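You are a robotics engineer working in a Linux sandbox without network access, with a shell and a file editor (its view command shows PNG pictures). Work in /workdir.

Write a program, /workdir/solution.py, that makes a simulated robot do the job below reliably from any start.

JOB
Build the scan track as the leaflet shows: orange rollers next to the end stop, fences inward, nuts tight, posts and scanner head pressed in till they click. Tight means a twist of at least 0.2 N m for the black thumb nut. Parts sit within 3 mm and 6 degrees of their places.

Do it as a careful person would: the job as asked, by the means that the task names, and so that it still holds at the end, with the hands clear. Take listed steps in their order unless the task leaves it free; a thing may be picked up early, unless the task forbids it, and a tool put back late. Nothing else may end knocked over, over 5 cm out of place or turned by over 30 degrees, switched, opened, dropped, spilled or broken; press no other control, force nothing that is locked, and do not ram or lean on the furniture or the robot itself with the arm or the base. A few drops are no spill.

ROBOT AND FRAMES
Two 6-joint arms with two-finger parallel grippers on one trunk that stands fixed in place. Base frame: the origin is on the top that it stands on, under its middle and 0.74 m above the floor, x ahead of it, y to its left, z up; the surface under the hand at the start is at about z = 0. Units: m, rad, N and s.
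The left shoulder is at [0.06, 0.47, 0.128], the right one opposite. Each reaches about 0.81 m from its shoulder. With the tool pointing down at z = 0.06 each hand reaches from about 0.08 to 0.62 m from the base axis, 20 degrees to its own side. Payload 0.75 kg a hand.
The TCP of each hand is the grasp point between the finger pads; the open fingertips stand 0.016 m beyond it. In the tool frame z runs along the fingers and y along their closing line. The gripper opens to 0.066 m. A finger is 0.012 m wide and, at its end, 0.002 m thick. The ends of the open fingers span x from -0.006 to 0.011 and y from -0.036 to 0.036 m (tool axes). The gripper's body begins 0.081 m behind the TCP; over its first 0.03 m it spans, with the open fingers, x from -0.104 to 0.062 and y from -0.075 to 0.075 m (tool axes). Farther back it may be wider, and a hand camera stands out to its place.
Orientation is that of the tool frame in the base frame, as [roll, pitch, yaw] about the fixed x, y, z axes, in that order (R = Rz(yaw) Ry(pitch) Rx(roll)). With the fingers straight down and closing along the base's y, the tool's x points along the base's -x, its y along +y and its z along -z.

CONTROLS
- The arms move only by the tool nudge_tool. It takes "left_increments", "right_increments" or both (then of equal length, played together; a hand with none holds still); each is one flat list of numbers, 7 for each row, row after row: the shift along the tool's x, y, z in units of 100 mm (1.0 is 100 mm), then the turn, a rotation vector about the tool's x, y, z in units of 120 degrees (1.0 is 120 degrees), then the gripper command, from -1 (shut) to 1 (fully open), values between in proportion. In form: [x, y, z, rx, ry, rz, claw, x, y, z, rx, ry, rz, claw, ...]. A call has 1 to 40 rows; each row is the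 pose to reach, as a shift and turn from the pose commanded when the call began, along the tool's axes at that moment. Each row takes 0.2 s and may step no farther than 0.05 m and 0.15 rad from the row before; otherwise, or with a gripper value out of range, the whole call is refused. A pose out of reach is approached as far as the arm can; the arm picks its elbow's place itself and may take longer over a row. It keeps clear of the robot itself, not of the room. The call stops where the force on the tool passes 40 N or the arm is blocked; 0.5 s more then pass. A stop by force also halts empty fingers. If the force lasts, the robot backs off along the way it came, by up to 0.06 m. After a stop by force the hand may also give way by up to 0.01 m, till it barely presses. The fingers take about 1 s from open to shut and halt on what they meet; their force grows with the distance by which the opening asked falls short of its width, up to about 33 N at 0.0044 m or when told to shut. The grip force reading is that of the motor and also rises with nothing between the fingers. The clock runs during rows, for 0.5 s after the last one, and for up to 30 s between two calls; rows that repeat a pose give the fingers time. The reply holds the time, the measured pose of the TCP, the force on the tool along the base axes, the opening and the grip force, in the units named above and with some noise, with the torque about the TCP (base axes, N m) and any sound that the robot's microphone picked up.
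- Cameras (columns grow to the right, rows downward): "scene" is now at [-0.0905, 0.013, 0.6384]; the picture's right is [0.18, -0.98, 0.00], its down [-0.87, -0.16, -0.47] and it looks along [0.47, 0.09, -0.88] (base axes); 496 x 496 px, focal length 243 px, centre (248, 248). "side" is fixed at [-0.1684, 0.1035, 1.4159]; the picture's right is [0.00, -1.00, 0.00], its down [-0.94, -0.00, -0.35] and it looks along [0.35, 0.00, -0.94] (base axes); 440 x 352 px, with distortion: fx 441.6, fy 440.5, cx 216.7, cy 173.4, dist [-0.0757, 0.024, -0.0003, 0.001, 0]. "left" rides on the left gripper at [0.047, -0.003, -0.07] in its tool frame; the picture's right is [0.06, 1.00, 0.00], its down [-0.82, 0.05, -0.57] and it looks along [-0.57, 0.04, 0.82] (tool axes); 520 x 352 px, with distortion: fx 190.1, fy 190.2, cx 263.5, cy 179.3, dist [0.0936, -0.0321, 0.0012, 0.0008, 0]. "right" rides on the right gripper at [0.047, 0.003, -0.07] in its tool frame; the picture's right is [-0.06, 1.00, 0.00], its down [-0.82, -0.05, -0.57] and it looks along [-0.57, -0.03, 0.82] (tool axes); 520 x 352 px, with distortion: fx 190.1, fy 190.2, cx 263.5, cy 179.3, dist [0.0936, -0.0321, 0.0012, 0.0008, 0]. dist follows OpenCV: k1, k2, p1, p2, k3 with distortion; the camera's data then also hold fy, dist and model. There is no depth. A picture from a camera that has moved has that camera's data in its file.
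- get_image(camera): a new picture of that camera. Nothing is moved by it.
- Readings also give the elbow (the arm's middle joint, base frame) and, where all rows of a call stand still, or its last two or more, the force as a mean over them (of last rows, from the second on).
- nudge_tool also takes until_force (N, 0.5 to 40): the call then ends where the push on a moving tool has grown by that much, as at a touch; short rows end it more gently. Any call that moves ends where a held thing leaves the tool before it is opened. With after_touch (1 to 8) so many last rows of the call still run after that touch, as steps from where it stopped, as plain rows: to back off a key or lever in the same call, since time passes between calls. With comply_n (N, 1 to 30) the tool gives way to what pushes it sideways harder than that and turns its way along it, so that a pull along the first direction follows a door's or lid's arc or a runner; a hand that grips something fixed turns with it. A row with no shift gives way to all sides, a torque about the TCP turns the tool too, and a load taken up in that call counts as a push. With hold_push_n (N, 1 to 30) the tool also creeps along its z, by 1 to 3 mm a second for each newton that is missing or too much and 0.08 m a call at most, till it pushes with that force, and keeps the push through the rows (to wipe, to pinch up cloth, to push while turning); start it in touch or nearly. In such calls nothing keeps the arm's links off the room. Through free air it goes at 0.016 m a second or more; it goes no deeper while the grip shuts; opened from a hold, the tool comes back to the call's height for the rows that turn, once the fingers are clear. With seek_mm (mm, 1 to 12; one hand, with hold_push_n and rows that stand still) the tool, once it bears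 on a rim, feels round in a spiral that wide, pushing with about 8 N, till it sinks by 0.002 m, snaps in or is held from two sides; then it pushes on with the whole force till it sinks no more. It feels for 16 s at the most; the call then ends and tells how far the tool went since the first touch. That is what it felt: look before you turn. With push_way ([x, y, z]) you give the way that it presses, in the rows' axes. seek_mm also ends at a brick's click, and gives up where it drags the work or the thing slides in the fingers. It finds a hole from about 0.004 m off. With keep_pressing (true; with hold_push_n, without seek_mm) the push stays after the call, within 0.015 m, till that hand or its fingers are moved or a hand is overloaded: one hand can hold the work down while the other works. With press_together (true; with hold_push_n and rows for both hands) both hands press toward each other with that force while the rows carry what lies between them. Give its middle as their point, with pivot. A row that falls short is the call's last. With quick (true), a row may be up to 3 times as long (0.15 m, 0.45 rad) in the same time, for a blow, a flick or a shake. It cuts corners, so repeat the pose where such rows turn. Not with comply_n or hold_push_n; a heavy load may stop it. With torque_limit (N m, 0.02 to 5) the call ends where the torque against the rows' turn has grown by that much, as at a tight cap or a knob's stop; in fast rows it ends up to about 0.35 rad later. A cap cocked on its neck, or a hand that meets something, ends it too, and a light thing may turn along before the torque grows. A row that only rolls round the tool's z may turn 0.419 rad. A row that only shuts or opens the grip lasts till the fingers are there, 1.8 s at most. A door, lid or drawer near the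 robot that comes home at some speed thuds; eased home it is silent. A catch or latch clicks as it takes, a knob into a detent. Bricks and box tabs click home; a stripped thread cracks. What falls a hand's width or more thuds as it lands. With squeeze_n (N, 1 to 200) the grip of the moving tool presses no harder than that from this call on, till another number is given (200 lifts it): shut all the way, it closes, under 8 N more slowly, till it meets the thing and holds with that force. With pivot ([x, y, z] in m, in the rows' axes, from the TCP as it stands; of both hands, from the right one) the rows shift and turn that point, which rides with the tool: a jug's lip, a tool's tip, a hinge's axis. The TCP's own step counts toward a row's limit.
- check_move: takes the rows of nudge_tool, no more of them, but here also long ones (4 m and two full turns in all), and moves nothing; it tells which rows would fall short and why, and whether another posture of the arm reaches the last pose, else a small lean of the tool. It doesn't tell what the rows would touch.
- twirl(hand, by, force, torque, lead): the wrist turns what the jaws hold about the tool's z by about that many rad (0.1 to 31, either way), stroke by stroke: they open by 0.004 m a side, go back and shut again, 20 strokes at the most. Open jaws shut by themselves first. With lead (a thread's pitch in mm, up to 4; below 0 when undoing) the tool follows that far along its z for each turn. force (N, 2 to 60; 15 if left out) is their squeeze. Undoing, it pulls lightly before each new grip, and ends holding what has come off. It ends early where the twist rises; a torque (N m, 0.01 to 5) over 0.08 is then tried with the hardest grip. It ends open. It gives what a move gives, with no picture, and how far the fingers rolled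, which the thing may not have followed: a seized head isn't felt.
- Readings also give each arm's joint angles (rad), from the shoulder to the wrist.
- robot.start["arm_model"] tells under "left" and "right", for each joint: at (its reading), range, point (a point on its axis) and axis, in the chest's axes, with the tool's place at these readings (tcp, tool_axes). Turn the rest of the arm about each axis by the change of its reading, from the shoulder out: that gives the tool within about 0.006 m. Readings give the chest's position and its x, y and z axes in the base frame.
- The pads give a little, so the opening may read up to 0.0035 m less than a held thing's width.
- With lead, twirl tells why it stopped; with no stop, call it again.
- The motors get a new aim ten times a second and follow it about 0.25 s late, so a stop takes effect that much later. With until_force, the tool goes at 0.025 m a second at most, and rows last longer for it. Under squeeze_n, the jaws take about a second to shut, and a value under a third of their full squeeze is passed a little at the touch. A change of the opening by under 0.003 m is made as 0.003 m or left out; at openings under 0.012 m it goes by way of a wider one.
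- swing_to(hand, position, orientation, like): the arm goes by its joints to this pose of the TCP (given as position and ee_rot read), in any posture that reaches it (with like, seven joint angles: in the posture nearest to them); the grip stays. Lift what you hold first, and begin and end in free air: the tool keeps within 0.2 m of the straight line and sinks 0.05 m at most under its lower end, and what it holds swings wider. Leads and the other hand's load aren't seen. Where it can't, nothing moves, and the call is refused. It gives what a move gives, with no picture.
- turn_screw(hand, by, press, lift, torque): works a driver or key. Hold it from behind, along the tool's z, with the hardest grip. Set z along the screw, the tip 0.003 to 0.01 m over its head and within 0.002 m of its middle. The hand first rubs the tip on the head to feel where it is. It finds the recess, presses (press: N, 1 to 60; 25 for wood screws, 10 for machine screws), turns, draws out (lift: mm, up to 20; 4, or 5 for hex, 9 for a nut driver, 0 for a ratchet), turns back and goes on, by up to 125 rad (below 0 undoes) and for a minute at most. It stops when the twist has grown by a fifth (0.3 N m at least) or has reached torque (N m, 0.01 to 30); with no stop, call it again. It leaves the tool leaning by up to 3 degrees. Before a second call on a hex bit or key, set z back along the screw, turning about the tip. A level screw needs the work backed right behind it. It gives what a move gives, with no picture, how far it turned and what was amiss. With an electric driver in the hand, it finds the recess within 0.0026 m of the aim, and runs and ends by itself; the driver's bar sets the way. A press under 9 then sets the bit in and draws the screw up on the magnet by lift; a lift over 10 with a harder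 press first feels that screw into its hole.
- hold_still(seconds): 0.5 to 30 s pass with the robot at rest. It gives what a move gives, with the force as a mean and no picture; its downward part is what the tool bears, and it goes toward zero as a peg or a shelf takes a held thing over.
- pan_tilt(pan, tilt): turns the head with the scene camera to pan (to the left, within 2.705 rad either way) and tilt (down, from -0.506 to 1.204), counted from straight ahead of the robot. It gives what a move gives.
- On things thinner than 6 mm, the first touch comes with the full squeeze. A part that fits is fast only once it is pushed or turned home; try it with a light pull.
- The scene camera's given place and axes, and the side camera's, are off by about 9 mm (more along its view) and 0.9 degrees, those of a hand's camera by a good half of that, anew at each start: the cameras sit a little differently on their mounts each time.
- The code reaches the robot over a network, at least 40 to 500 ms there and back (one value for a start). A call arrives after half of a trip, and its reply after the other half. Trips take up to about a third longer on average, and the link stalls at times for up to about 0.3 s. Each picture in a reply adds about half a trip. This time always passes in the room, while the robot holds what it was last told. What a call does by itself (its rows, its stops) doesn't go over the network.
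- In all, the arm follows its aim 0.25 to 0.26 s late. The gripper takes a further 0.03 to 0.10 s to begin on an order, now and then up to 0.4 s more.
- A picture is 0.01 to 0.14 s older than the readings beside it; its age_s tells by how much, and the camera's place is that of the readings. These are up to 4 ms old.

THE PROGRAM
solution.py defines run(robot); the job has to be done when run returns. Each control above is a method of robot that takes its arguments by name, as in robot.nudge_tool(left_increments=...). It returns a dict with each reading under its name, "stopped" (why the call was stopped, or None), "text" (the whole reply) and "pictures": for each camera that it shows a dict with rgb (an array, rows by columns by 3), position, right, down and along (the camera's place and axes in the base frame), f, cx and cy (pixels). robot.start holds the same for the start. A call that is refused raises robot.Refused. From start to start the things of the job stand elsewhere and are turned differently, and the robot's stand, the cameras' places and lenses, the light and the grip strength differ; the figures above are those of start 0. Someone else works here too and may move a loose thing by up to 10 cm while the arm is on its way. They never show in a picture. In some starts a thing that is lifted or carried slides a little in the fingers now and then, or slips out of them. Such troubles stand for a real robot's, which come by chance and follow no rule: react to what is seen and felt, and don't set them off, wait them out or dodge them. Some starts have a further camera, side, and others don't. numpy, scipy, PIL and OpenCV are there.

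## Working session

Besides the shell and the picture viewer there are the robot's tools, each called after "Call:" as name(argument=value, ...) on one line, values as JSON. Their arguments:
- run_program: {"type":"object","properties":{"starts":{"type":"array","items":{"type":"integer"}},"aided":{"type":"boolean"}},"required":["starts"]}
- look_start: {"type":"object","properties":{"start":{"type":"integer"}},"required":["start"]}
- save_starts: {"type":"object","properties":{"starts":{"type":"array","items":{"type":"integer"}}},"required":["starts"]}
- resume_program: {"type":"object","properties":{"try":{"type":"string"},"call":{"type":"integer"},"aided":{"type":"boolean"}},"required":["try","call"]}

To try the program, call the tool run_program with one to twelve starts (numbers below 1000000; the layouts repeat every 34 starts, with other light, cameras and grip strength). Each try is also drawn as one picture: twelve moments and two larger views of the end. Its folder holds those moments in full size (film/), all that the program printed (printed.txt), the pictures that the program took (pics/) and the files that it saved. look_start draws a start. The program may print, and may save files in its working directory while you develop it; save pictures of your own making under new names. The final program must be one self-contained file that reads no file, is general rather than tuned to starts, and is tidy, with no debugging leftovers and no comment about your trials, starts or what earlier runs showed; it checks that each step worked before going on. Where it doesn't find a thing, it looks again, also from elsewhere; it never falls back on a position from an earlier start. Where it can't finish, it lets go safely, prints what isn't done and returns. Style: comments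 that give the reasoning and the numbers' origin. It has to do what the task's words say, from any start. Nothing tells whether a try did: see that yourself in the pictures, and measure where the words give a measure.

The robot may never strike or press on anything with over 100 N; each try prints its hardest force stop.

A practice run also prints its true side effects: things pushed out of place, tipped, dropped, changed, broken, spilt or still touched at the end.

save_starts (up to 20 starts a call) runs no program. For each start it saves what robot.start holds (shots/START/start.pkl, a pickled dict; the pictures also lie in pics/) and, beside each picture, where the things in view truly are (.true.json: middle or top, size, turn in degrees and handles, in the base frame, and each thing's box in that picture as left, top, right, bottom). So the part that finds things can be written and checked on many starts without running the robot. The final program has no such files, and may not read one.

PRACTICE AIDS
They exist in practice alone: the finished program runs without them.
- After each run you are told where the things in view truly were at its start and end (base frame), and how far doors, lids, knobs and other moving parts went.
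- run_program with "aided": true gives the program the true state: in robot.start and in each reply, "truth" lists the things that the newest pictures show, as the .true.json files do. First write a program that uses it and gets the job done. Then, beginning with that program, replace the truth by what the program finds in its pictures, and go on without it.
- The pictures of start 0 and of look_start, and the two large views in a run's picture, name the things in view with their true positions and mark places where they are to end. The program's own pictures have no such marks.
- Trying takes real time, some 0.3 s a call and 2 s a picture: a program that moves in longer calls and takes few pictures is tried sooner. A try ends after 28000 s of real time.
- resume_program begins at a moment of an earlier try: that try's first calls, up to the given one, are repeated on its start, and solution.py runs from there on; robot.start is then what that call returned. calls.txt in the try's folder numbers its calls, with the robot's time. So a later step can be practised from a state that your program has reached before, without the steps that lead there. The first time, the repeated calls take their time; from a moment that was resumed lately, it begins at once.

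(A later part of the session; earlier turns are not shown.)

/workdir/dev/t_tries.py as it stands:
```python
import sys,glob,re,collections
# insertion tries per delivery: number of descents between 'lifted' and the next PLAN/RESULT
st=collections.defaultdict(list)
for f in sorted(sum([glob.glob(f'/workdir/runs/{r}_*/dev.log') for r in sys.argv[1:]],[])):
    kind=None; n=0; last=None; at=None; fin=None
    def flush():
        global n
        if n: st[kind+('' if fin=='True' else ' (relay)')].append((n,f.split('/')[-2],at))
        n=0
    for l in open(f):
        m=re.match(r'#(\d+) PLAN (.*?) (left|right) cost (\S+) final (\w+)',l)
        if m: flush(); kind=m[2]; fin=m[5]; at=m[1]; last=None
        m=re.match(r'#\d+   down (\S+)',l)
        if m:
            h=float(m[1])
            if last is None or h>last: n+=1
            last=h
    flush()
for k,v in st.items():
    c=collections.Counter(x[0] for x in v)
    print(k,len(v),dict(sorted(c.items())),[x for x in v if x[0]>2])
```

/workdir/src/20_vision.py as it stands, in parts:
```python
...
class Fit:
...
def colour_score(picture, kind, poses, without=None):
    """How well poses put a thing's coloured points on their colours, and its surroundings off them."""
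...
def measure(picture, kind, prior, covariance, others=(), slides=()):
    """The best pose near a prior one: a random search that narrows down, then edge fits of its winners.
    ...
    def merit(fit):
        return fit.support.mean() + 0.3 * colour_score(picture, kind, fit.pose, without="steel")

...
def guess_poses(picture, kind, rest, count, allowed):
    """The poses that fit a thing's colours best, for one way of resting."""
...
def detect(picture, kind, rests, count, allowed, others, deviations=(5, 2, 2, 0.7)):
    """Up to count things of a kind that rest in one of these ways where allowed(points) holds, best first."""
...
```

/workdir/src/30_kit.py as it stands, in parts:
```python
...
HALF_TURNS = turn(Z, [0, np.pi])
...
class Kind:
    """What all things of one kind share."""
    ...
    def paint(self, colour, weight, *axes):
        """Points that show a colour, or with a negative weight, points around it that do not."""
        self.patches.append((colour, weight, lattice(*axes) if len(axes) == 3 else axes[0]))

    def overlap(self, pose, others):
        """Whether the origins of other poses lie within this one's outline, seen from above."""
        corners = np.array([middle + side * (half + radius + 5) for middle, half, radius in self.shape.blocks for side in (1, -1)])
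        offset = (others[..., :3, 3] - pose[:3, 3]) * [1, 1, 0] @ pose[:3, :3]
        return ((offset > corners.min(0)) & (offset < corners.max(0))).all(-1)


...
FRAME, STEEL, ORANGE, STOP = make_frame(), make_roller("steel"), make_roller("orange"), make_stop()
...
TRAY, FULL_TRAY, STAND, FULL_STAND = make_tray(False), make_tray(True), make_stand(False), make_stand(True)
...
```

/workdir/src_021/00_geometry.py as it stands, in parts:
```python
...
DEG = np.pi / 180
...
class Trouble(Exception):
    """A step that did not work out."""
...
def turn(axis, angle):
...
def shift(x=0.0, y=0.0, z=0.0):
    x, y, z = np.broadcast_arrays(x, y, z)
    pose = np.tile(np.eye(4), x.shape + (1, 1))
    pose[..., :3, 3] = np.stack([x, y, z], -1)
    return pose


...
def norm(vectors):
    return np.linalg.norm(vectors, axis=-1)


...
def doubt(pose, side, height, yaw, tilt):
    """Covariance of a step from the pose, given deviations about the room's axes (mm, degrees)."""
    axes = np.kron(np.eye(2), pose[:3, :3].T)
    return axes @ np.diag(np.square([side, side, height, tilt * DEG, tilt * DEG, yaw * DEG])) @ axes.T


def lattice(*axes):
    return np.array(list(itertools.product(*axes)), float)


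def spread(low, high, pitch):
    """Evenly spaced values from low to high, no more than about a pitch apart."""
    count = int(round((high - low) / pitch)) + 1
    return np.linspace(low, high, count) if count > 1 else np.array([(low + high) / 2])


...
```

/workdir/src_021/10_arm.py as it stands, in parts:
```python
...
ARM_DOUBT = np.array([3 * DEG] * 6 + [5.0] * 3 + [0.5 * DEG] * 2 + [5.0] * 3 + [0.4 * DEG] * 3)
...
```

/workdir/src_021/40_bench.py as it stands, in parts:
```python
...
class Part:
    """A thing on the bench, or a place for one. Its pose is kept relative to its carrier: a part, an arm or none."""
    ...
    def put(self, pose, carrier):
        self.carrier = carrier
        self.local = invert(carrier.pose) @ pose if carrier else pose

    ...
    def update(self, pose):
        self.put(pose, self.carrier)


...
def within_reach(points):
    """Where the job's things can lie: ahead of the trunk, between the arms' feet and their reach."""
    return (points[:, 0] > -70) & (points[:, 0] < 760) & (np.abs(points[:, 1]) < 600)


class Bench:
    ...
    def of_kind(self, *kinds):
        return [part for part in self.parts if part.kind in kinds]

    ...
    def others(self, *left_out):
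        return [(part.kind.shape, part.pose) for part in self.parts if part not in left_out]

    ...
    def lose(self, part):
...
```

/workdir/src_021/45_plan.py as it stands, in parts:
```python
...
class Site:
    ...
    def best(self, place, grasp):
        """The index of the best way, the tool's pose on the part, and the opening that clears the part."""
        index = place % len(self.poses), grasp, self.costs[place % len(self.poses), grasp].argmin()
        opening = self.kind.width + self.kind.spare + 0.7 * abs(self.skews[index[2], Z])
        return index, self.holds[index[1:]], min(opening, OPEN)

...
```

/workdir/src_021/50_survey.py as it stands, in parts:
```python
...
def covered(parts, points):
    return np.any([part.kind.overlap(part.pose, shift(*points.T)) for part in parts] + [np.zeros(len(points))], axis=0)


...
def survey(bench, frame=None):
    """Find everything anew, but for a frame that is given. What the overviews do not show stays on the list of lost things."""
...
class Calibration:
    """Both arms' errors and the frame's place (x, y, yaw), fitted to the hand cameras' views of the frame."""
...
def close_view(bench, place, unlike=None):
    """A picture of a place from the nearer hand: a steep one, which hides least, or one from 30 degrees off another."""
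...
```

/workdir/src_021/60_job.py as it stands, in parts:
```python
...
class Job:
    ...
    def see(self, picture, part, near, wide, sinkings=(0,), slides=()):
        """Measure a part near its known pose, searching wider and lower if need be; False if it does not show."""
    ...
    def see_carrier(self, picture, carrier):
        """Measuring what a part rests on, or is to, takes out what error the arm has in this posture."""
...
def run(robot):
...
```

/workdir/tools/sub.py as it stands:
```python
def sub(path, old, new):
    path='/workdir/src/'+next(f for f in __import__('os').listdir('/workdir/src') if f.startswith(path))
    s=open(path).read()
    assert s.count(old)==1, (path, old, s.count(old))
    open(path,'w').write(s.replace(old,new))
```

```bash
cd /workdir && cat src/90_dev.py build.py dev/h.py dev/t_plan.py dev/t_end2.py
```

```text
# ================================================================ development hooks (not in the final file)
import pickle, os, time, sys, traceback, glob
np.set_printoptions(suppress=True, precision=2, linewidth=200)
DEV = dict(n=0, base=0, pics=0, draw=True, t0=time.time(), depth=0, out='dbg', log='dev.log')
KINDS = {name: value for name, value in list(globals().items()) if isinstance(value, Kind)}


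def show(T):
    return '(%.1f %.1f %.1f|yaw %.1f tilt %.1f)' % (*T[:3, 3], np.degrees(np.arctan2(T[1, 0], T[0, 0])), np.degrees(np.arccos(np.clip(T[2, 2], -1, 1))))


def show6(s):
    return '[%.1f %.1f %.1f|%.1f %.1f %.1f]' % (*s[:3], *np.degrees(s[3:]))


def log(*a):
    with open(DEV['log'], 'a') as f:
        print('#%d' % DEV['n'], *a, file=f)


class Logged:
    def __init__(self, robot):
        self._r, self.start, self.Refused = robot, robot.start, robot.Refused
        self._f = open('log.pkl', 'wb')
        pickle.dump(('start', None, robot.start), self._f)

    def __getattr__(self, name):
        def call(**kw):
            DEV['n'] += 1
            try:
                r = getattr(self._r, name)(**kw)
            except self.Refused as e:
                log('REFUSED', name, e)
                pickle.dump((name, kw, str(e)), self._f)
                raise
            s = dict(r)
            if s.get('pictures'):
                s['pictures'] = {c: dict(p, rgb=cv2.imencode('.png', p['rgb'])[1]) for c, p in s['pictures'].items()}
            pickle.dump((name, kw, s), self._f)
            self._f.flush()
            if r.get('stopped'):
                log('STOPPED', name, r['stopped'])
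            extra = [l for l in r.get('text', '').splitlines() if 'joints allow a turn' not in l and not l.startswith(('stops so far', 'stopped in', 'left_', 'right_', 't:', 'chest', 'head pan'))]
            if extra and name != 'get_image':
                log('TEXT', name, ' | '.join(extra))
            return r
        return call


_measure, _detect = measure, detect


def overlay(picture, kind, prior, fit, others):
    k = 2
    im = picture.rgb.copy()
    im[picture.hidden] = im[picture.hidden] // 2 + np.array([25, 0, 25], np.uint8)
    im = cv2.resize(np.ascontiguousarray(im[..., ::-1]), None, fx=k, fy=k, interpolation=cv2.INTER_CUBIC)
    for pose, col in ((prior, (255, 0, 255)), (fit.pose, (0, 255, 0))):
        for u, v in Outline(picture, kind.shape, pose, others).pixels:
            x, y = int(round((u + .5) * k - .5)), int(round((v + .5) * k - .5))
            im[y:y + 1 + (col[1] > 0), x:x + 1 + (col[1] > 0)] = col
    cv2.putText(im, '#%d %s %.2f' % (DEV['n'], kind.name, fit.score), (5, 20), 0, 0.7, (0, 255, 255), 2)
    os.makedirs(DEV['out'], exist_ok=True)
    name = '%s/%04d_%s' % (DEV['out'], DEV['n'], kind.name.split()[-1])
    name += '_%d' % len(glob.glob(name + '*'))
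    cv2.imwrite(name + '.jpg', im, [cv2.IMWRITE_JPEG_QUALITY, 92])


def measure(picture, kind, prior, covariance, others=(), slides=()):
    fit = _measure(picture, kind, prior, covariance, others, slides)
    if not DEV['depth']:
        names = {id(k.shape): n for n, k in KINDS.items()}
        with open('cases.pkl', 'ab') as f:
            pickle.dump(dict(n=DEV['n'], kind=names[id(kind.shape)], camera=picture.pose, hidden=cv2.imencode('.png', picture.hidden.astype(np.uint8))[1], grey=picture.grey,
                             prior=prior, covariance=covariance, others=[(names[id(a)], b) for a, b in others], slide=slides, pose=fit.pose, support=fit.support, by=sys._getframe(2).f_code.co_name), f)
        sd = np.sqrt(np.diag(np.linalg.inv(fit.information + np.linalg.inv(covariance))))
        log('  fit', kind.name, show(fit.pose), 'moved', show6(step_between(prior, fit.pose)), 'sd', show6(sd), 'score %.2f' % fit.score, fit.support, 'col %.2f' % colour_score(picture, kind, fit.pose))
        if DEV['draw']:
            overlay(picture, kind, prior, fit, others)
    return fit


def detect(picture, kind, rests, count, *more):
    DEV['depth'] += 1
    fits = _detect(picture, kind, rests, count, *more)
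    DEV['depth'] -= 1
    log('  detect', kind.name, count, *['%s %.2f' % (show(f.pose), f.score) for f in fits])
    return fits


class Saver(pickle.Pickler):
    def persistent_id(self, obj):
        if isinstance(obj, Kind):
            return next(n for n, k in KINDS.items() if k is obj)
        if isinstance(obj, Logged) or obj is DEV.get('robot', self):
            return 'robot'
        if isinstance(obj, type) and obj.__name__ in ('Arm', 'Part', 'Bench', 'Shape', 'Job', 'Move', 'Site'):
            return 'class ' + obj.__name__


class Loader(pickle.Unpickler):
    def persistent_load(self, pid):
        return DEV['robot'] if pid == 'robot' else globals()[pid[6:]] if pid.startswith('class ') else KINDS[pid]


def checkpoint(obj, tag=''):
    os.makedirs('ck', exist_ok=True)
    with open('ck/%04d.pkl' % DEV['n'], 'wb') as f:
        Saver(f).dump(obj)
    log('CHECKPOINT', tag, 'real %.0f s' % (time.time() - DEV['t0']))


def restore(path):
    DEV['n'] = int(os.path.basename(path)[:4])
    return Loader(open(path, 'rb')).load()


_run = globals().get('run')


def run(robot):
    robot = DEV['robot'] = Logged(robot)
    try:
        globals().get('experiment', _run)(robot)
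    except Exception:
        log(traceback.format_exc())
        print(traceback.format_exc()[-500:])
    log('END real %.0f s' % (time.time() - DEV['t0']))
#!/usr/bin/env python3
"""build.py [final | extra dev files...]: concatenates src/[0-8]*.py (+ dev hooks) into solution.py"""
import sys,glob
parts=sorted(glob.glob('/workdir/src/[0-8]*.py'))
if sys.argv[1:]!=['final']: parts+=['/workdir/src/90_dev.py']+sys.argv[1:]
text=''.join(open(p).read() for p in parts)
compile(text,'solution.py','exec')
open('/workdir/solution.py','w').write(text)
print(len(text.splitlines()),'lines')
import glob,pickle,json,sys,time,os
import numpy as np,cv2
np.set_printoptions(suppress=True,precision=2,linewidth=200)
for _p in sorted(glob.glob('/workdir/src/[0-8]*.py')): exec(compile(open(_p).read(),_p,'exec'),globals())
sys.path.insert(0,'/workdir/dev')
from lay import things
class Fake:
    class Refused(Exception): pass
    def __init__(s,start): s.start=start
def shot(s): return pickle.load(open(f'/workdir/shots/{s}/start.pkl','rb'))
def canvas(pic,scale=3,hide=False):
    im=pic.rgb.copy()
    if hide: im[pic.hidden]=im[pic.hidden]//2+np.array([60,0,60],np.uint8)
    return cv2.resize(np.ascontiguousarray(im[...,::-1]),None,fx=scale,fy=scale,interpolation=cv2.INTER_CUBIC)
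def dots(im,px,scale=3,col=(0,255,0),r=1):
    for u,v in px:
        x,y=int(round((u+.5)*scale-.5)),int(round((v+.5)*scale-.5))
        if 0<=x<im.shape[1] and 0<=y<im.shape[0]: im[y:y+r,x:x+r]=col
def draw(im,pic,kind,pose,scale=3,col=(0,255,0),others=(),r=2):
    dots(im,Outline(pic,kind.shape,pose,others).pixels,scale,col,r)
def crop(im,scale,x0,y0,x1,y1): return im[y0*scale:y1*scale,x0*scale:x1*scale]
def tile(ims,cols):
    h=max(i.shape[0] for i in ims);w=max(i.shape[1] for i in ims)
    ims=[np.pad(i,((0,h-i.shape[0]),(0,w-i.shape[1]),(0,0))) for i in ims]
    while len(ims)%cols: ims.append(np.zeros_like(ims[0]))
    return np.vstack([np.hstack(ims[i:i+cols]) for i in range(0,len(ims),cols)])
def save(im,name='a'): cv2.imwrite(f'/workdir/view/{name}.png',im)
def yaw_of(T): return np.degrees(np.arctan2(T[1,0],T[0,0]))
def show(T): return '(%.1f %.1f %.1f | yaw %.1f tilt %.1f)'%(*T[:3,3],yaw_of(T),np.degrees(np.arccos(np.clip(T[2,2],-1,1))))
def load_log(run):
    f=open(glob.glob(f'/workdir/runs/{run}/log.pkl')[0],'rb'); L=[]
    while True:
        try: L.append(pickle.load(f))
        except EOFError: break
    for name,kw,r in L[1:]:
        if isinstance(r,dict):
            for p in (r.get('pictures') or {}).values(): p['rgb']=cv2.imdecode(p['rgb'],1)
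    return L
class Loader(pickle.Unpickler):
    def persistent_load(s,pid): return None if pid=='robot' else globals()[pid[6:]] if pid.startswith('class ') else globals()[pid]
def load_ck(run,n=None):
    fs=sorted(glob.glob(f'/workdir/runs/{run}/ck/*.pkl'))
    if n is not None: fs=[f for f in fs if int(os.path.basename(f)[:4])<=n]
    return Loader(open(fs[-1],'rb')).load()
class One:
    def __init__(s,r,start=None): s.r=r; s.start=start
    def get_image(s,camera): return s.r
def pic_at(L,n,bench):
    bench.robot=One(L[n][2],L[0][2]); cam=L[n][1]['camera']
    r=next(L[k][2] for k in range(n,-1,-1) if isinstance(L[k][2],dict) and 'left_position' in L[k][2])
    for a in bench.arms: a.clicks=0; a.read(r)
    return bench.picture(cam)
def true_bench(s):
    b=Bench(Fake(shot(s))); T=things(s); P=lambda t,z=0:shift(*(1000*np.array(t['centre'][:2])),z)@turn(Z,t['yaw']*DEG)
    for a in b.arms: a.joints=a.parking.copy()
    g=lambda n:[t for t in T if n in t['name']]
    b.parts.append(Part(FRAME,P(g('frame')[0],5)))
    ro=np.array([t['centre'][:2] for t in g('roller')])*1000; tray=Part(TRAY,shift(ro[:,0].min()+138,ro[0,1])); b.parts.append(tray)
    for t in g('roller'): b.parts.append(Part(ORANGE if 'brake' in t['name'] else STEEL,shift(*(1000*np.array(t['centre'])))@turn(Z,np.pi/2),tray))
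    st=Part(STAND,shift(ro[:,0].min()+193,ro[0,1]-620)); b.parts.append(st)
    for y in STAND_PLACES: b.parts.append(Part(POST if y else HEAD,st.pose@shift(0,y,STAND_TOP),st))
    for k,n in((STOP,'end stop'),(RAIL,'rail'),(BEAM,'beam'),(NUT,'nut')):
        for t in g(n): b.parts.append(Part(k,P(t)))
    b.parts.append(Part(LEAFLET,shift(ro[:,0].min()+320,max(ro[0,1]-315,-68))@turn(Y,30.5*DEG)))
    return b
def load_cases(run,keep=lambda c:True):
    C=[]
    with open(f'/workdir/runs/{run}/cases.pkl','rb') as f:
        while True:
            try: C.append(pickle.load(f))
            except EOFError: break
    C=[c for c in C if keep(c)]; want={c['n'] for c in C}; D={}
    with open(f'/workdir/runs/{run}/log.pkl','rb') as f:
        n=-1
        while True:
            try: name,kw,r=pickle.load(f); n+=1
            except EOFError: break
            if n in want: D[n]=r['pictures'][kw['camera']]
    for c in C: c['data']=D[c['n']]; c['run']=run
    return C
def case_pic(c):
    p=Picture(dict(c['data'],rgb=cv2.imdecode(c['data']['rgb'],1)),c['camera'],c['grey']); p.hidden=cv2.imdecode(c['hidden'],0)>0
    return p,globals()[c['kind']],[(globals()[a].shape,b) for a,b in c['others']]
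def firsts(C):
    seen=set(); return [c for c in C if not((c['n'],c['kind']) in seen or seen.add((c['n'],c['kind'])))]
def s6(s): return '[%.1f %.1f %.1f|%.1f %.1f %.1f]'%(*s[:3],*np.degrees(s[3:]))
def bright(im,top=99.5): return np.clip(255*(im/np.percentile(im,top))**.8,0,255).astype(np.uint8)
from h import *
def tilt(T): return np.degrees(np.arccos(-T[2,2]))
for s in map(int,sys.argv[1:]):
    b=true_bench(s); out=[]; t0=time.time()
    for kind,base,poses in STEPS:
        F=b.of_kind(base)[0]; seats=[Part(kind,F.pose@p,F) for p in poses]
        if kind.name[:3] not in os.environ.get('K',kind.name):
            for p,S in zip(b.of_kind(kind),seats): p.put(S.pose,F)
            continue
        loose=[p for p in b.of_kind(kind)]; o=[]
        for seat in sorted(seats,key=lambda S:-apart(S.pose,loose[0].pose)):
            ms=[(plan(b,p,seat),p) for p in loose]; ms=[m for m in ms if m[0]]
            if not ms: o.append('FAIL'); loose.pop().put(seat.pose,F); continue
            m,p=min(ms,key=lambda m:m[0].cost); txt=''
            for _ in range(4):
                a=m.arm; txt+='%s%.0f'%(a.hand[0].upper(),m.cost)+('(%.0f,%.0f)'%(tilt(p.pose@m.pick),tilt(m.goal.pose@m.drop)) if m.cost>8 else '')+('~' if m.opening>kind.width+kind.spare or kind is RAIL and abs(m.pick[2,1])>.05 else '')
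                try:
                    st='a'; a.joints=a.parking.copy(); a.gap=a.opening=66; j=a.solve(p.pose@m.pick@shift(z=-STAND_OFF))[0]; b.route(a,j)
                    st='b'; a.joints=a.solve(raised(p.pose@m.pick,lift_from(kind,p.carrier)))[0]; a.gap=a.opening=kind.width; p.origin=Part(kind,p.pose,p.carrier); p.carrier=a; p.local=invert(m.grasp)
                    j=a.solve(raised(m.goal.pose@m.drop,lift_from(kind,m.goal.carrier)))[0]; b.route(a,j); a.joints=j
                    if os.environ.get('D') and not plan_set_down(b,p,a,[]): txt+='NODOWN'
                except Trouble: txt+='NOWAY'+st
                p.put(m.goal.pose,m.goal.carrier)
                if m.goal is seat:
                    if kind is NUT or kind.pressed:
                        f=plan_fastening(b,p); txt+='!%s%.0f/%.0f'%(f.arm.hand[0].upper(),f.cost,tilt(p.pose@f.pick)) if f else '!FAIL'
                    break
                txt+='>' if m.goal.carrier else '>t>'; m=plan(b,p,seat)
                if not m: txt+='FAIL'; break
            o.append(txt); loose.remove(p)
        out.append(kind.name[:3]+' '+' '.join(o))
    print(s,' | '.join(out),'%.0fs'%(time.time()-t0),flush=True)
from h import *
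from t_end import head_of
for run in sys.argv[1:]:
    run=os.path.basename(run); s=int(run.split('start')[1]); L=head_of(run,10)
    tb=true_bench(s%34); T=tb.of_kind(FRAME)[0].pose
    b=Bench(Fake(L[0][2])); ns=[n for n in range(1,10) if L[n][0]=='get_image']
    p=pic_at(L,ns[0],b); out='%s'%run
    for dev in ((10,12,2.5,1.2),(12,10,2,1)):
        f=detect(p,FRAME,FRAME.rests,1,within_reach,[],dev)
        out+=' | '+(' '.join('%.2f err %4.1f z %5.1f %s'%(x.score,norm((x.pose-T)[:2,3]),x.pose[2,3],'ok' if x.pose[:3,X]@T[:3,X]>0 else 'WRONG') for x in f) or 'none')
    print(out,flush=True)
```

```bash
cd /workdir && cat dev/t_end.py dev/t_head5.py dev/t_held.py dev/t_held2.py tools/sub.py; cat dev/e_prep.py
```

```text
from h import *
def head_of(run,upto):
    f=open(f'/workdir/runs/{run}/log.pkl','rb'); L=[pickle.load(f) for _ in range(upto)]
    for name,kw,r in L[1:]:
        if isinstance(r,dict):
            for p in (r.get('pictures') or {}).values(): p['rgb']=cv2.imdecode(p['rgb'],1)
    return L
if __name__=='__main__':
  for run in sys.argv[1:]:
    run=os.path.basename(run); s=int(run.split('start')[1]); L=head_of(run,16)
    tb=true_bench(s%34); T=tb.of_kind(FRAME)[0].pose
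    b=Bench(Fake(L[0][2])); ns=[n for n in range(1,16) if L[n][0]=='get_image']
    p=pic_at(L,ns[0],b); out='%s'%run
    pose=next(guess_poses(p,FRAME,FRAME.rests[0],1,within_reach))
    if pose[:3,X]@T[:3,X]<0: pose=pose@turn(Z,np.pi)
    for depth in (0,12):
        r=[]
        for h in HALF_TURNS:
            q=pose@h; cov=doubt(q,5,2,2,0.7+depth/24); ray=(invert(q)@p.pose)[:3,3]; ray/=norm(ray); cov[:3,:3]+=depth**2*np.outer(ray,ray)
            f=measure(p,FRAME,q,cov); r.append(f)
        out+=' | %.2f %.2f err %4.1f col %.2f'%(r[0].support.mean(),r[1].support.mean(),norm((r[0].pose-T)[:2,3]),colour_score(p,FRAME,r[0].pose))
    out+=' || '
    q0=shift(*r[0].pose[:2,3],5)@turn(Z,np.arctan2(*r[0].pose[1::-1,0]))
    for n in ns[1:4]:
        p=pic_at(L,n,b)
        out+=' %.2f/%.2f'%tuple(measure(p,FRAME,q0@h,doubt(q0,20,12,3,2.5)).support.mean() for h in HALF_TURNS)
    print(out,flush=True)
from h import *
# detection of a head that is off its stand, in every hand picture that shows it from 200..450 mm
HEADS={'021_start66':shift(531,-383,21)@turn(Y,np.pi/2),'021_start41':shift(526,-336,21)@turn(Y,np.pi/2),'021_start36':shift(553.7,-351.5,14),'021_start67':shift(513.4,-231,14),
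'020_start7':shift(527,-336,21)@turn(Y,np.pi/2),'020_start2':shift(552,-350,14),'018_start7':shift(527,-336,21)@turn(Y,np.pi/2),'018_start32':shift(531,-383,21)@turn(Y,np.pi/2),'018_start33':shift(513.4,-231,14)}
ims=[]
for run in sys.argv[1:] or HEADS:
    T=HEADS[run]; mid=apply(T,np.array([[0,0,14.]]))[0]
    def ok(c):
        l=apply(invert(c['camera']),mid[None])[0]
        return 20<c['n']<860 and c['camera'][2,3]<500 and 170<norm(l)<430 and abs(l[0]/l[2])<1.1 and abs(l[1]/l[2])<.75 and l[2]>0
    C=load_cases(run,ok); C=list({c['n']:c for c in C}.values()); C=C[::1+len(C)//9]
    for c in C:
        p,k,o=case_pic(c)
        px=p.project(T,HEAD.patches[0][2])
        if p.index(px)[2].mean()<.9: continue
        parts=[Part(globals()[a],b) for a,b in c['others']+[(c['kind'],c['pose'])] if a!='HEAD']
        b=Bench.__new__(Bench); b.parts=parts; lost=Part(HEAD,T); lost.origin=lost
        fs=on_table(b,p,lost,2)
        print(run,c['n'],'d %.0f'%norm(p.pose[:3,3]-mid),' | '.join('%s %.2f sup %s col %.2f tilt %.0f'%('HIT' if apart(f.pose,T)<12 else 'false(%.0f)'%apart(f.pose,T),f.score,f.support,colour_score(p,HEAD,f.pose),np.degrees(np.arccos(f.pose[2,2]))) for f in fs),flush=True)
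        u,v=np.clip(px.mean(0).astype(int),50,p.size-50)
        ims+=[cv2.resize(i[v-50:v+50,u-50:u+50],None,fx=1.5,fy=1.5) for i in (bright(p.rgb[...,::-1].astype(float)),cv2.cvtColor((255*p.colour('cream')).astype(np.uint8),cv2.COLOR_GRAY2BGR))]
        cv2.putText(ims[-1],run[-7:]+' %d'%c['n'],(2,12),0,.4,(0,255,255),1)
save(tile(ims,12))
import sys,re,glob
# first in-hand fit after each lift: how far did the part move from the prior; and number of lowerings
for f in sorted(glob.glob('/workdir/runs/01[5-9]_*/dev.log')+glob.glob('/workdir/runs/02*/dev.log')):
    if len(sys.argv)>1 and not any(a in f for a in sys.argv[1:]): continue
    L=open(f).read().splitlines(); out=[]
    i=0
    while i<len(L):
        if '  lifted' in L[i]:
            j=i+1; fits=[]; overs=0; n0=None
            while j<len(L) and not re.search('PLAN|CHECKPOINT|TROUBLE',L[j]):
                m=re.match(r'#(\d+)   fit (.*?) \(.*moved (\[.*?\]) sd.*score (\S+)',L[j])
                if m and m[2] not in('frame','stand') and not overs and not (m[2]=='beam' and 'head' in ''.join(L[j:j+3])):
                    fits.append((m[1],m[2],m[3],m[4]))
                overs+='  over' in L[j]; j+=1
            if fits:
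                b=max(fits,key=lambda x:float(x[3])); v=[float(x) for x in re.findall(r'-?[\d.]+',b[2])]
                if overs>1 or max(map(abs,v[:3]))>3 or max(map(abs,v[3:]))>3.5: out.append('   #%s %s %s %s tries %d %s'%(*b,overs,L[j][:60] if j<len(L) and 'TROUBLE' in L[j] else ''))
            i=j
        else: i+=1
    print(f.split('/')[-2]); print('\n'.join(out))
from h import *
# in-hand search: old wide search against several starts along gravity
for run in sys.argv[1:]:
    C=load_cases(run,lambda c:c['by']=='see_held' and c['kind']!='FRAME' and len(c['slide']))
    for c in C:
        p,kind,others=case_pic(c); t=time.time()
        F=[measure(p,kind,raised(c['prior'],-d),c['covariance'],others) for d in (0,12,24)]
        print(run,c['n'],c['kind'],'old',s6(step_between(c['prior'],c['pose'])),c['support'],'|',*['%s %.2f/%.2f'%(s6(step_between(c['prior'],f.pose)),f.score,f.support.mean()) for f in sorted(F,key=lambda f:-f.support.mean())[:1]],'%.1fs'%(time.time()-t))
def sub(path, old, new):
    path='/workdir/src/'+next(f for f in __import__('os').listdir('/workdir/src') if f.startswith(path))
    s=open(path).read()
    assert s.count(old)==1, (path, old, s.count(old))
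    open(path,'w').write(s.replace(old,new))
def experiment(robot):
    job = Job(robot)
    job.attempt(job.prepare)
    for p in job.bench.parts:
        log('PART', p.kind.name, show(p.pose), p.carrier and p.carrier.kind.name)
        print(p.kind.name, show(p.pose)) if p.kind in (HEAD, STAND) else None
```

```bash
cd /workdir && python3 - <<'E'
import re,glob,collections,numpy as np
D=collections.defaultdict(list)
for f in glob.glob('runs/021_*/dev.log')+glob.glob('runs/018_*/dev.log'):
    for l in open(f):
        m=re.match(r'#(\d+)   fit (.*?) \(.*score (\S+) \[(.*?)\] col (\S+)',l)
        if m:
            s=np.array(m[4].split(),float)
            if s[:2].min()>.35 and s.mean()>.4: D[m[2]].append(float(m[5]))
for k,v in D.items(): print(k,len(v),np.round(np.percentile(v,[0,1,5,25,50,75]),2))
E
grep -n "fit frame" runs/021_start58/dev.log | head -24 | cut -c1-220; grep -n "fit frame" runs/021_start6/dev.log | head -20 | cut -c1-220
```

```text
frame 1536 [-0.03  0.03  0.07  0.14  0.2   0.57]
scanner head 205 [0.16 0.26 0.3  0.57 0.79 0.9 ]
steel roller 627 [0.18 0.24 0.29 0.47 0.58 0.73]
orange roller 246 [0.65 0.7  0.76 0.97 1.   1.  ]
end stop 157 [0.75 0.79 0.91 0.96 0.99 1.  ]
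rail 290 [0.27 0.38 0.59 0.73 0.9  0.93]
nut 663 [0.   0.22 0.5  0.81 0.92 1.  ]
stand 118 [0.02 0.04 0.2  0.31 0.37 0.53]
post 362 [0.   0.   0.02 0.09 0.22 0.41]
beam 265 [-0.07 -0.03  0.04  0.19  0.41  0.58]
9:#8   fit frame (356.8 166.3 16.0|yaw 87.1 tilt 5.0) moved [2.6 25.8 11.7|-5.1 -1.2 0.1] sd [0.3 0.1 0.3|0.2 0.1 0.1] score 0.27 [0.27 0.34 0.45] col 0.79
10:#10   fit frame (347.5 148.2 0.9|yaw 86.5 tilt 2.5) moved [-16.1 33.9 -3.2|1.4 -1.3 -0.4] sd [0.2 0.3 0.7|0.5 0.4 0.1] score 0.24 [0.24 0.32 0.25] col 0.61
11:#12   fit frame (353.5 183.9 8.9|yaw 86.7 tilt 3.1) moved [20.0 30.0 4.4|-2.2 -2.0 -0.2] sd [0.2 0.4 0.4|0.1 0.1 0.1] score 0.36 [0.36 0.48 0.57] col 0.49
12:#14   fit frame (362.7 187.9 6.3|yaw 87.9 tilt 0.7) moved [14.2 0.5 1.3|-0.3 0.7 0.6] sd [0.2 0.1 0.3|0.2 0.1 0.1] score 0.40 [0.4  0.57 0.46] col 0.47
13:#16   fit frame (356.1 177.5 6.3|yaw 87.2 tilt 0.4) moved [-2.3 2.3 1.3|0.1 -0.4 -0.1] sd [0.2 0.4 0.4|0.2 0.2 0.1] score 0.34 [0.34 0.4  0.39] col 0.49
14:#18   fit frame (357.5 178.1 5.6|yaw 87.8 tilt 0.2) moved [-0.4 -0.0 0.6|0.2 -0.0 0.2] sd [0.2 0.2 0.3|0.1 0.1 0.1] score 0.41 [0.43 0.41 0.49] col 0.57
15:#20   fit frame (357.1 177.5 4.8|yaw 87.8 tilt 0.0) moved [-0.5 0.3 -0.2|0.0 -0.0 0.1] sd [0.4 0.2 0.3|0.2 0.1 0.1] score 0.38 [0.38 0.48 0.43] col 0.65
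16:#22   fit frame (357.5 178.2 4.8|yaw 87.8 tilt 0.0) moved [0.4 -0.1 -0.2|-0.0 0.0 0.1] sd [0.1 0.1 0.2|0.1 0.1 0.0] score 0.41 [0.41 0.56 0.49] col 0.51
17:#24   fit frame (357.6 177.7 4.9|yaw 87.7 tilt 0.1) moved [-0.1 -0.1 -0.1|-0.0 0.0 0.0] sd [0.2 0.2 0.4|0.3 0.2 0.1] score 0.42 [0.42 0.53 0.46] col 0.70
18:#26   fit frame (357.4 177.5 5.2|yaw 87.7 tilt 0.1) moved [-0.2 0.1 0.2|0.1 -0.0 0.0] sd [0.3 0.2 0.4|0.2 0.1 0.1] score 0.35 [0.35 0.42 0.41] col 0.59
19:#29   fit frame (362.8 167.7 12.7|yaw 84.8 tilt 1.0) moved [-9.8 -5.7 7.7|-1.0 0.0 -2.9] sd [0.2 0.1 0.2|0.2 0.1 0.1] score 0.16 [0.16 0.33 0.32] col 0.92
20:#31   fit frame (362.9 147.2 13.2|yaw 84.9 tilt 1.3) moved [-30.3 -6.5 8.2|-1.2 -0.4 -2.8] sd [0.2 0.2 0.3|0.3 0.1 0.1] score 0.31 [0.31 0.34 0.28] col 0.99
21:#33   fit frame (326.5 182.4 10.4|yaw 87.4 tilt 2.0) moved [13.0 23.6 5.4|0.0 -2.0 1.3] sd [0.3 0.2 0.3|0.3 0.2 0.1] score 0.23 [0.23 0.37 0.37] col 0.74
22:#35   fit frame (325.7 199.7 12.9|yaw 87.3 tilt 1.9) moved [30.2 25.5 7.9|1.0 -1.7 1.2] sd [0.3 0.2 0.5|0.3 0.2 0.1] score 0.18 [0.18 0.41 0.29] col 0.87
23:#37   fit frame (323.0 175.4 7.6|yaw 87.2 tilt 1.8) moved [5.7 26.5 2.6|0.4 -1.7 1.1] sd [0.3 0.2 0.3|0.2 0.2 0.1] score 0.24 [0.24 0.32 0.39] col 0.91
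35:#46   fit frame (347.3 138.3 4.9|yaw -93.9 tilt 0.1) moved [19.2 -12.1 -6.9|-1.8 -0.9 -1.4] sd [0.1 0.1 0.2|0.2 0.1 0.0] score 0.57 [0.57 0.63 0.67] col 0.63
36:#48   fit frame (348.8 147.7 8.6|yaw -92.9 tilt 1.3) moved [9.6 -10.4 3.6|0.7 1.1 -0.0] sd [0.4 0.4 0.8|0.3 0.4 0.1] score 0.47 [0.5  0.47 0.57] col 0.67
37:#50   fit frame (355.3 154.0 2.2|yaw -91.9 tilt 0.7) moved [-0.0 0.3 -2.8|0.5 0.5 0.1] sd [0.6 0.4 0.5|0.3 0.1 0.1] score 0.48 [0.48 0.58 0.57] col 0.74
38:#52   fit frame (354.5 152.7 5.3|yaw -91.9 tilt 0.2) moved [1.0 -0.3 0.3|0.2 0.1 0.0] sd [0.1 0.1 0.2|0.2 0.1 0.0] score 0.51 [0.51 0.57 0.6 ] col 0.64
39:#54   fit frame (354.7 153.2 5.1|yaw -91.9 tilt 0.1) moved [0.2 -0.3 0.1|-0.1 -0.1 0.0] sd [0.2 0.1 0.2|0.1 0.1 0.0] score 0.55 [0.55 0.55 0.65] col 0.91
40:#56   fit frame (355.3 153.3 5.0|yaw -91.9 tilt 0.1) moved [0.0 0.3 -0.0|0.1 0.0 0.0] sd [0.2 0.3 0.3|0.1 0.1 0.1] score 0.50 [0.54 0.5  0.55] col 0.82
41:#58   fit frame (354.7 153.2 5.1|yaw -91.9 tilt 0.1) moved [0.1 -0.3 0.1|-0.1 0.0 0.0] sd [0.1 0.1 0.1|0.1 0.1 0.0] score 0.42 [0.49 0.42 0.56] col 0.72
42:#60   fit frame (355.3 152.8 4.9|yaw -91.9 tilt 0.0) moved [0.4 0.3 -0.1|0.0 -0.0 -0.0] sd [0.3 0.2 0.4|0.2 0.1 0.1] score 0.48 [0.48 0.5  0.59] col 0.76
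43:#63   fit frame (357.2 147.3 9.7|yaw -95.7 tilt 1.4) moved [5.9 2.3 4.7|1.0 -0.9 -3.8] sd [0.2 0.1 0.2|0.2 0.1 0.0] score 0.48 [0.48 0.52 0.53] col 0.85
9:#8   fit frame (323.8 59.1 10.0|yaw -91.7 tilt 0.5) moved [6.9 -19.1 3.0|-0.7 -1.0 -1.0] sd [0.2 0.1 0.3|0.2 0.1 0.1] score 0.51 [0.51 0.58 0.66] col 0.53
10:#10   fit frame (340.8 80.5 2.0|yaw -88.8 tilt 3.7) moved [-14.5 3.0 -3.0|0.8 3.6 1.4] sd [0.2 0.3 0.5|0.3 0.1 0.1] score 0.52 [0.52 0.54 0.62] col 0.76
11:#12   fit frame (337.8 59.3 5.4|yaw -89.0 tilt 0.7) moved [0.3 1.4 0.4|-0.6 -0.3 -0.2] sd [0.3 0.3 0.3|0.2 0.1 0.1] score 0.51 [0.51 0.53 0.59] col 0.54
12:#14   fit frame (336.9 61.2 5.1|yaw -89.2 tilt 0.1) moved [-0.4 -0.0 0.1|0.0 0.1 0.0] sd [0.1 0.2 0.2|0.1 0.1 0.0] score 0.44 [0.44 0.51 0.57] col 0.75
13:#16   fit frame (337.3 60.5 5.1|yaw -89.1 tilt 0.0) moved [0.1 0.2 0.1|0.0 -0.0 0.0] sd [0.3 0.3 0.5|0.2 0.1 0.1] score 0.52 [0.52 0.55 0.61] col 0.48
14:#18   fit frame (337.1 60.9 4.8|yaw -89.1 tilt 0.1) moved [-0.3 0.0 -0.2|0.1 0.1 0.0] sd [0.2 0.2 0.3|0.1 0.1 0.1] score 0.51 [0.54 0.51 0.57] col 0.81
15:#20   fit frame (337.2 60.5 4.5|yaw -89.1 tilt 0.1) moved [0.2 0.2 -0.5|-0.0 0.0 0.0] sd [0.3 0.2 0.3|0.2 0.1 0.1] score 0.48 [0.48 0.57 0.6 ] col 0.67
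16:#22   fit frame (337.1 60.6 5.1|yaw -89.2 tilt 0.1) moved [0.1 0.0 0.1|0.1 0.0 -0.0] sd [0.1 0.1 0.1|0.1 0.1 0.0] score 0.50 [0.5  0.57 0.63] col 0.67
17:#25   fit frame (336.8 70.9 17.0|yaw -89.7 tilt 3.2) moved [-10.2 -0.1 12.0|1.2 2.9 -0.6] sd [0.1 0.1 0.2|0.1 0.1 0.0] score 0.47 [0.47 0.6  0.55] col 0.82
18:#27   fit frame (323.2 40.6 -2.7|yaw -89.0 tilt 1.3) moved [17.2 -10.0 -7.7|-0.5 -1.3 0.7] sd [0.3 0.3 0.5|0.3 0.3 0.1] score 0.47 [0.47 0.55 0.52] col 0.73
19:#29   fit frame (334.2 53.6 3.9|yaw -90.1 tilt 0.1) moved [2.4 3.3 -1.1|-0.1 0.1 -0.0] sd [0.4 0.4 0.5|0.2 0.1 0.1] score 0.49 [0.49 0.5  0.54] col 0.89
20:#31   fit frame (329.9 54.6 4.3|yaw -90.1 tilt 0.2) moved [0.6 -0.3 -0.7|-0.0 -0.2 0.0] sd [0.2 0.2 0.4|0.3 0.2 0.1] score 0.50 [0.5  0.51 0.56] col 0.63
21:#33   fit frame (329.9 54.7 4.5|yaw -90.2 tilt 0.2) moved [0.2 0.0 -0.5|0.1 -0.1 -0.1] sd [0.2 0.3 0.3|0.1 0.1 0.1] score 0.43 [0.43 0.46 0.51] col 0.42
22:#35   fit frame (329.6 54.6 4.8|yaw -90.2 tilt 0.2) moved [0.2 -0.1 -0.2|-0.2 0.1 -0.0] sd [0.2 0.1 0.2|0.1 0.1 0.1] score 0.45 [0.45 0.5  0.55] col 0.99
23:#37   fit frame (329.6 54.3 5.0|yaw -90.1 tilt 0.1) moved [0.4 -0.2 -0.0|-0.1 0.0 0.0] sd [0.2 0.2 0.2|0.1 0.1 0.1] score 0.45 [0.45 0.51 0.52] col 0.57
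24:#39   fit frame (329.9 55.0 4.7|yaw -90.1 tilt 0.0) moved [-0.2 -0.0 -0.3|-0.0 0.0 0.1] sd [0.1 0.1 0.2|0.2 0.1 0.1] score 0.44 [0.44 0.52 0.54] col 0.78
25:#42   fit frame (339.6 65.6 11.8|yaw -90.6 tilt 0.7) moved [-10.9 9.7 6.8|0.3 0.7 -0.5] sd [0.4 1.3 1.8|0.5 0.4 0.3] score 0.54 [0.55 0.54 0.54] col 0.80
44:#60   fit frame (330.1 55.2 4.7|yaw -90.1 tilt 0.1) moved [-0.5 0.2 -0.3|0.0 0.0 0.0] sd [0.1 0.1 0.1|0.1 0.1 0.0] score 0.49 [0.59 0.49 0.61] col 0.40
53:#68   fit frame (330.0 55.3 4.8|yaw -90.1 tilt 0.1) moved [-0.0 -0.1 0.1|0.0 0.0 -0.0] sd [0.2 0.1 0.1|0.1 0.1 0.1] score 0.46 [0.46 0.6  0.64] col 0.25
56:#73   fit frame (330.1 55.0 4.9|yaw -90.2 tilt 0.1) moved [0.3 0.1 0.1|-0.0 0.0 -0.1] sd [0.1 0.1 0.1|0.1 0.0 0.0] score 0.50 [0.5  0.57 0.58] col 0.51
```

```bash
cd /workdir
PYTHONPATH=tools:$PYTHONPATH python3 - <<'E'
from sub import sub
# B
sub('20', '''        self.score = support[:Z].min()      # a height is known from what a thing rests on, and often hard to see

    def clear(self, kind):
        """Whether it bears out a thing that was not known to be there."""
        return self.support[:Z].min() > kind.least_fit and self.support.mean() > 0.35
''', '''        self.score = support[:Z].min()      # a height is known from what a thing rests on, and often hard to see
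        self.colour = 0.0

    def clear(self, kind):
        """Whether it bears out a thing that was not known to be there."""
        return self.score > kind.least_fit and self.support.mean() > 0.35 and self.colour >= kind.least_colour
''')
sub('20', '''        best = other if merit(other) > merit(best) + 0.08 else best
    return best
''', '''        best = other if merit(other) > merit(best) + 0.08 else best
    best.colour = max(colour_score(picture, kind, best.pose), 0)
    return best
''')
sub('20', '''def detect(picture, kind, rests, count, allowed, others, deviations=(5, 2, 2, 0.7)):''', '''def detect(picture, kind, rests, count, allowed, others, deviations):''')
sub('20', '''    found = []
    for rest in rests:
        for pose in guess_poses(picture, kind, rest, count + 4, allowed):
            fit = measure(picture, kind, pose, doubt(pose, *deviations), others, kind.slides)
            fit.score = fit.support.mean() * max(colour_score(picture, kind, fit.pose), 0)
            if fit.score > kind.least_found and allowed(fit.pose[None, :3, 3])[0]:
                found.append(fit)
    kept = []
    for fit in sorted(found, key=lambda f: -f.score):
        if not any(kind.overlap(fit.pose, other.pose) for other in kept):
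            kept.append(fit)
    return kept[:count]
''', '''    fits = [measure(picture, kind, pose, doubt(pose, *deviations), others, kind.slides)
            for rest in rests for pose in guess_poses(picture, kind, rest, count + 4, allowed)]
    found = []
    for fit in sorted(fits, key=lambda each: -each.support.mean() * each.colour):
        if (fit.support.mean() * fit.colour > kind.least_found and allowed(fit.pose[None, :3, 3])[0]
                and not any(kind.overlap(fit.pose, other.pose) for other in found)):
            found.append(fit)
    return found[:count]
''')
sub('30', '''    least_fit = 0.25

''', '''    least_fit = 0.25
    least_colour = 0.4          # asked of a new find; not of steel, which mirrors, nor of wood and large black faces

''')
sub('30', '''    if colour != "orange":
        kind.paint("orange", -1, spread(-54, 54, 12), [0], [0])
''', '''    if colour == "steel":
        kind.paint("orange", -1, spread(-54, 54, 12), [0], [0])
        kind.least_colour = 0.15
''')
sub('30', '''    kind.paint("steel", 1, [0], [0], spread(5, 110, 8))
''', '''    kind.paint("steel", 1, [0], [0], spread(5, 110, 8))
    kind.least_colour = 0
''')
sub('30', '''first_touch=16, slides=lattice(range(-80, 81, 5), [0], [0]))''', '''first_touch=16, least_colour=0.15,
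                slides=lattice(range(-80, 81, 5), [0], [0]))''')
sub('30', '''Kind("tray")''', '''Kind("tray", least_colour=0.15)''')
sub('30', '''Kind("stand")''', '''Kind("stand", least_colour=0.15)''')
sub('30', '''    least_colour = 0.4          # asked of a new find; not of steel, which mirrors, nor of wood and large black faces
''', '''    least_colour = 0.4          # asked of a new find; less of steel, which mirrors, and of the duller colours
''')
sub('30', '''first_touch=16, least_found=0.15)''', '''first_touch=16, least_found=0.2)''')
# C, D
sub('40', '''        self.failures = []          # the arms and tool poses that have not worked
''', '''        self.handled = False        # whether it has been lifted, and so may have fallen
        self.failures = []          # the arms and tool poses that have not worked
        self.out_of_reach = []      # the poses at which no hand could take it: it may have been mistaken there
''')
sub('40', '''# Deviations (side, height, yaw, tilt) of a thing that lies flat where an overview showed it, of one that was just
# measured or set down, of one that may be caught on an edge, of one that fell on other things, and of the frame.
AT_REST, JUST_SEEN, ASKEW, FALLEN, STEADY = (5, 1.5, 2.5, 0.4), (2, 1.5, 1.5, 0.4), (5, 5, 4, 4), (6, 12, 4, 8), (1, 0.5, 0.3, 0.1)
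''', '''# How far a thing may be from its known pose: deviations of side and height (mm), of yaw and tilt (degrees).
UNCALIBRATED = (14, 12, 2.5, 1.2)       # in a camera that is as far off as the robot's description allows
BY_COLOUR = (5, 2, 2, 0.7)              # where its colours put it
AT_REST = (5, 1.5, 2.5, 0.4)            # lying flat where an overview showed it
JUST_SEEN = (2, 1.5, 1.5, 0.4)          # just measured or set down
ASKEW = (5, 5, 4, 4)                    # perhaps caught on an edge
FALLEN = (6, 12, 4, 8)                  # fallen on other things
STEADY = (1, 0.5, 0.3, 0.1)             # the frame, once the arms are calibrated on it
''')
sub('50', '''    return detect(picture, kind, kind.rests, count, lambda points: within_reach(points) & ~covered(flat, points), bench.others())
''', '''    return detect(picture, kind, kind.rests, count, lambda points: within_reach(points) & ~covered(flat, points),
                  bench.others(), UNCALIBRATED if kind is FRAME else BY_COLOUR)
''')
sub('50', '''    if place:       # it may have fallen on the frame, the tray or the stand, where its like must not pass for it
''', '''    if part.handled:        # it may have fallen on the frame, the tray or the stand, where its like must not pass for it
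''')
sub('50', '''        for fit in detect(picture, kind, rests, 2, lambda points: covered(below, points), bench.others(), FALLEN):
''', '''        for fit in detect(picture, kind, rests, 2, lambda points: covered(below, points) & (norm(points - part.pose[:3, 3]) < 250),
                          bench.others(), FALLEN):
''')
sub('50', '''    kind, hint, refuted = part.kind, part.pose[:3, 3] * [1, 1, 0], []
''', '''    kind, hint, refuted = part.kind, part.pose[:3, 3] * [1, 1, 0], list(part.out_of_reach)
''')
sub('50', '''doubt(frame.pose, 14, 12, 2.5, 1.2))''', '''doubt(frame.pose, *UNCALIBRATED))''')
sub('60', '''            if not move:
                raise Trouble(f"no hand can reach the {part.kind.name} as needed")
''', '''            if not move:
                if not part.seat:       # look for it anew
                    part.out_of_reach.append(part.pose)
                    self.bench.lose(part)
                raise Trouble(f"no hand can reach the {part.kind.name} as needed")
''')
sub('60', '''        part.origin = Part(kind, part.pose, part.carrier)
        part.put(arm.pose''', '''        part.origin, part.handled = Part(kind, part.pose, part.carrier), True
        part.put(arm.pose''')
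# E
sub('50', '''        self.surveyed = shift(*self.frame.pose[:2, 3]) @ turn(Z, np.arctan2(*self.frame.pose[1::-1, 0])) @ FRAME.rests[0]
        self.scale = np.r_[ARM_DOUBT, ARM_DOUBT, 12, 12, 2 * DEG]
''', '''        self.surveyed = self.frame.pose
        self.scale = np.r_[ARM_DOUBT, ARM_DOUBT, 18, 18, 2 * DEG]
''')
sub('50', '''def calibrate(bench):
    """Calibrate the arms on the frame, and the head's camera on the frame as the arms found it; then survey again."""
    survey(bench)
    Calibration(bench).run()
    frame = bench.of_kind(FRAME)[0]
''', '''def orient_frame(bench, frame):
    """Little more than the end stop's slot tells the frame's ends apart, so three close views vote on them."""
    level = shift(*frame.pose[:2, 3]) @ turn(Z, np.arctan2(*frame.pose[1::-1, 0])) @ FRAME.rests[0]
    poses, votes, picture = level @ HALF_TURNS, np.array([0.01, 0]), None
    for _ in range(3):
        picture = close_view(bench, level[:3, 3], picture)
        if picture:
            votes += [measure(picture, FRAME, pose, 2 * doubt(pose, *UNCALIBRATED)).support.mean() for pose in poses]
    frame.update(poses[votes.argmax()])


def calibrate(bench):
    """Calibrate the arms on the frame, and the head's camera on the frame as the arms found it; then survey again."""
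    survey(bench)
    frame = bench.of_kind(FRAME)[0]
    orient_frame(bench, frame)
    Calibration(bench).run()
''')
# F
sub('60', '''        self.see_carrier(picture, part.carrier)
        seen = self.see(picture, part, doubt(part.pose, *part.doubt), doubt(part.pose, *ASKEW), slides=part.kind.slides)
        if part.seat:''', '''        self.see_carrier(picture, part.carrier)
        before = part.pose
        seen = self.see(picture, part, doubt(before, *part.doubt), [(before, doubt(before, *ASKEW))], part.kind.slides)
        if part.carrier and part.carrier.kind is TRAY:      # a roller tells best where the tray and the others are
            pose = part.pose
            part.carrier.update(shift(*(pose - before)[:2, 3]) @ part.carrier.pose)
            part.update(pose)
        if part.seat:''')
E
grep -n "def see\b" -A16 src/60_job.py; python3 dev/t_tries.py 018 021 2>&1 | grep -i stop | head -40
```

```text
36:    def see(self, picture, part, near, wide, sinkings=(0,), slides=()):
37-        """Measure a part near its known pose, searching wider and lower if need be; False if it does not show."""
38-        kind, others = part.kind, self.bench.others(part)
39-        fit = measure(picture, kind, part.pose, near, others)
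40-        if fit.support.min() < 0.4:
41-            # A wide search always finds some edges, so what it finds has to be clearly better.
42-            other = max((measure(picture, kind, raised(part.pose, -depth), wide, others, slides) for depth in sinkings),
43-                        key=lambda each: each.support.mean())
44-            if other.support.mean() > fit.support.mean() + 0.05 and other.score > kind.least_fit + 0.08:
45-                fit = other
46-        if fit.score < kind.least_fit:
47-            return False
48-        part.update(fit.pose)
49-        return True
50-
51-    def see_carrier(self, picture, carrier):
52-        """Measuring what a part rests on, or is to, takes out what error the arm has in this posture."""
end stop 24 {1: 18, 2: 5, 3: 1} [(3, '021_start67', '243')]
end stop (relay) 3 {1: 3} []
```

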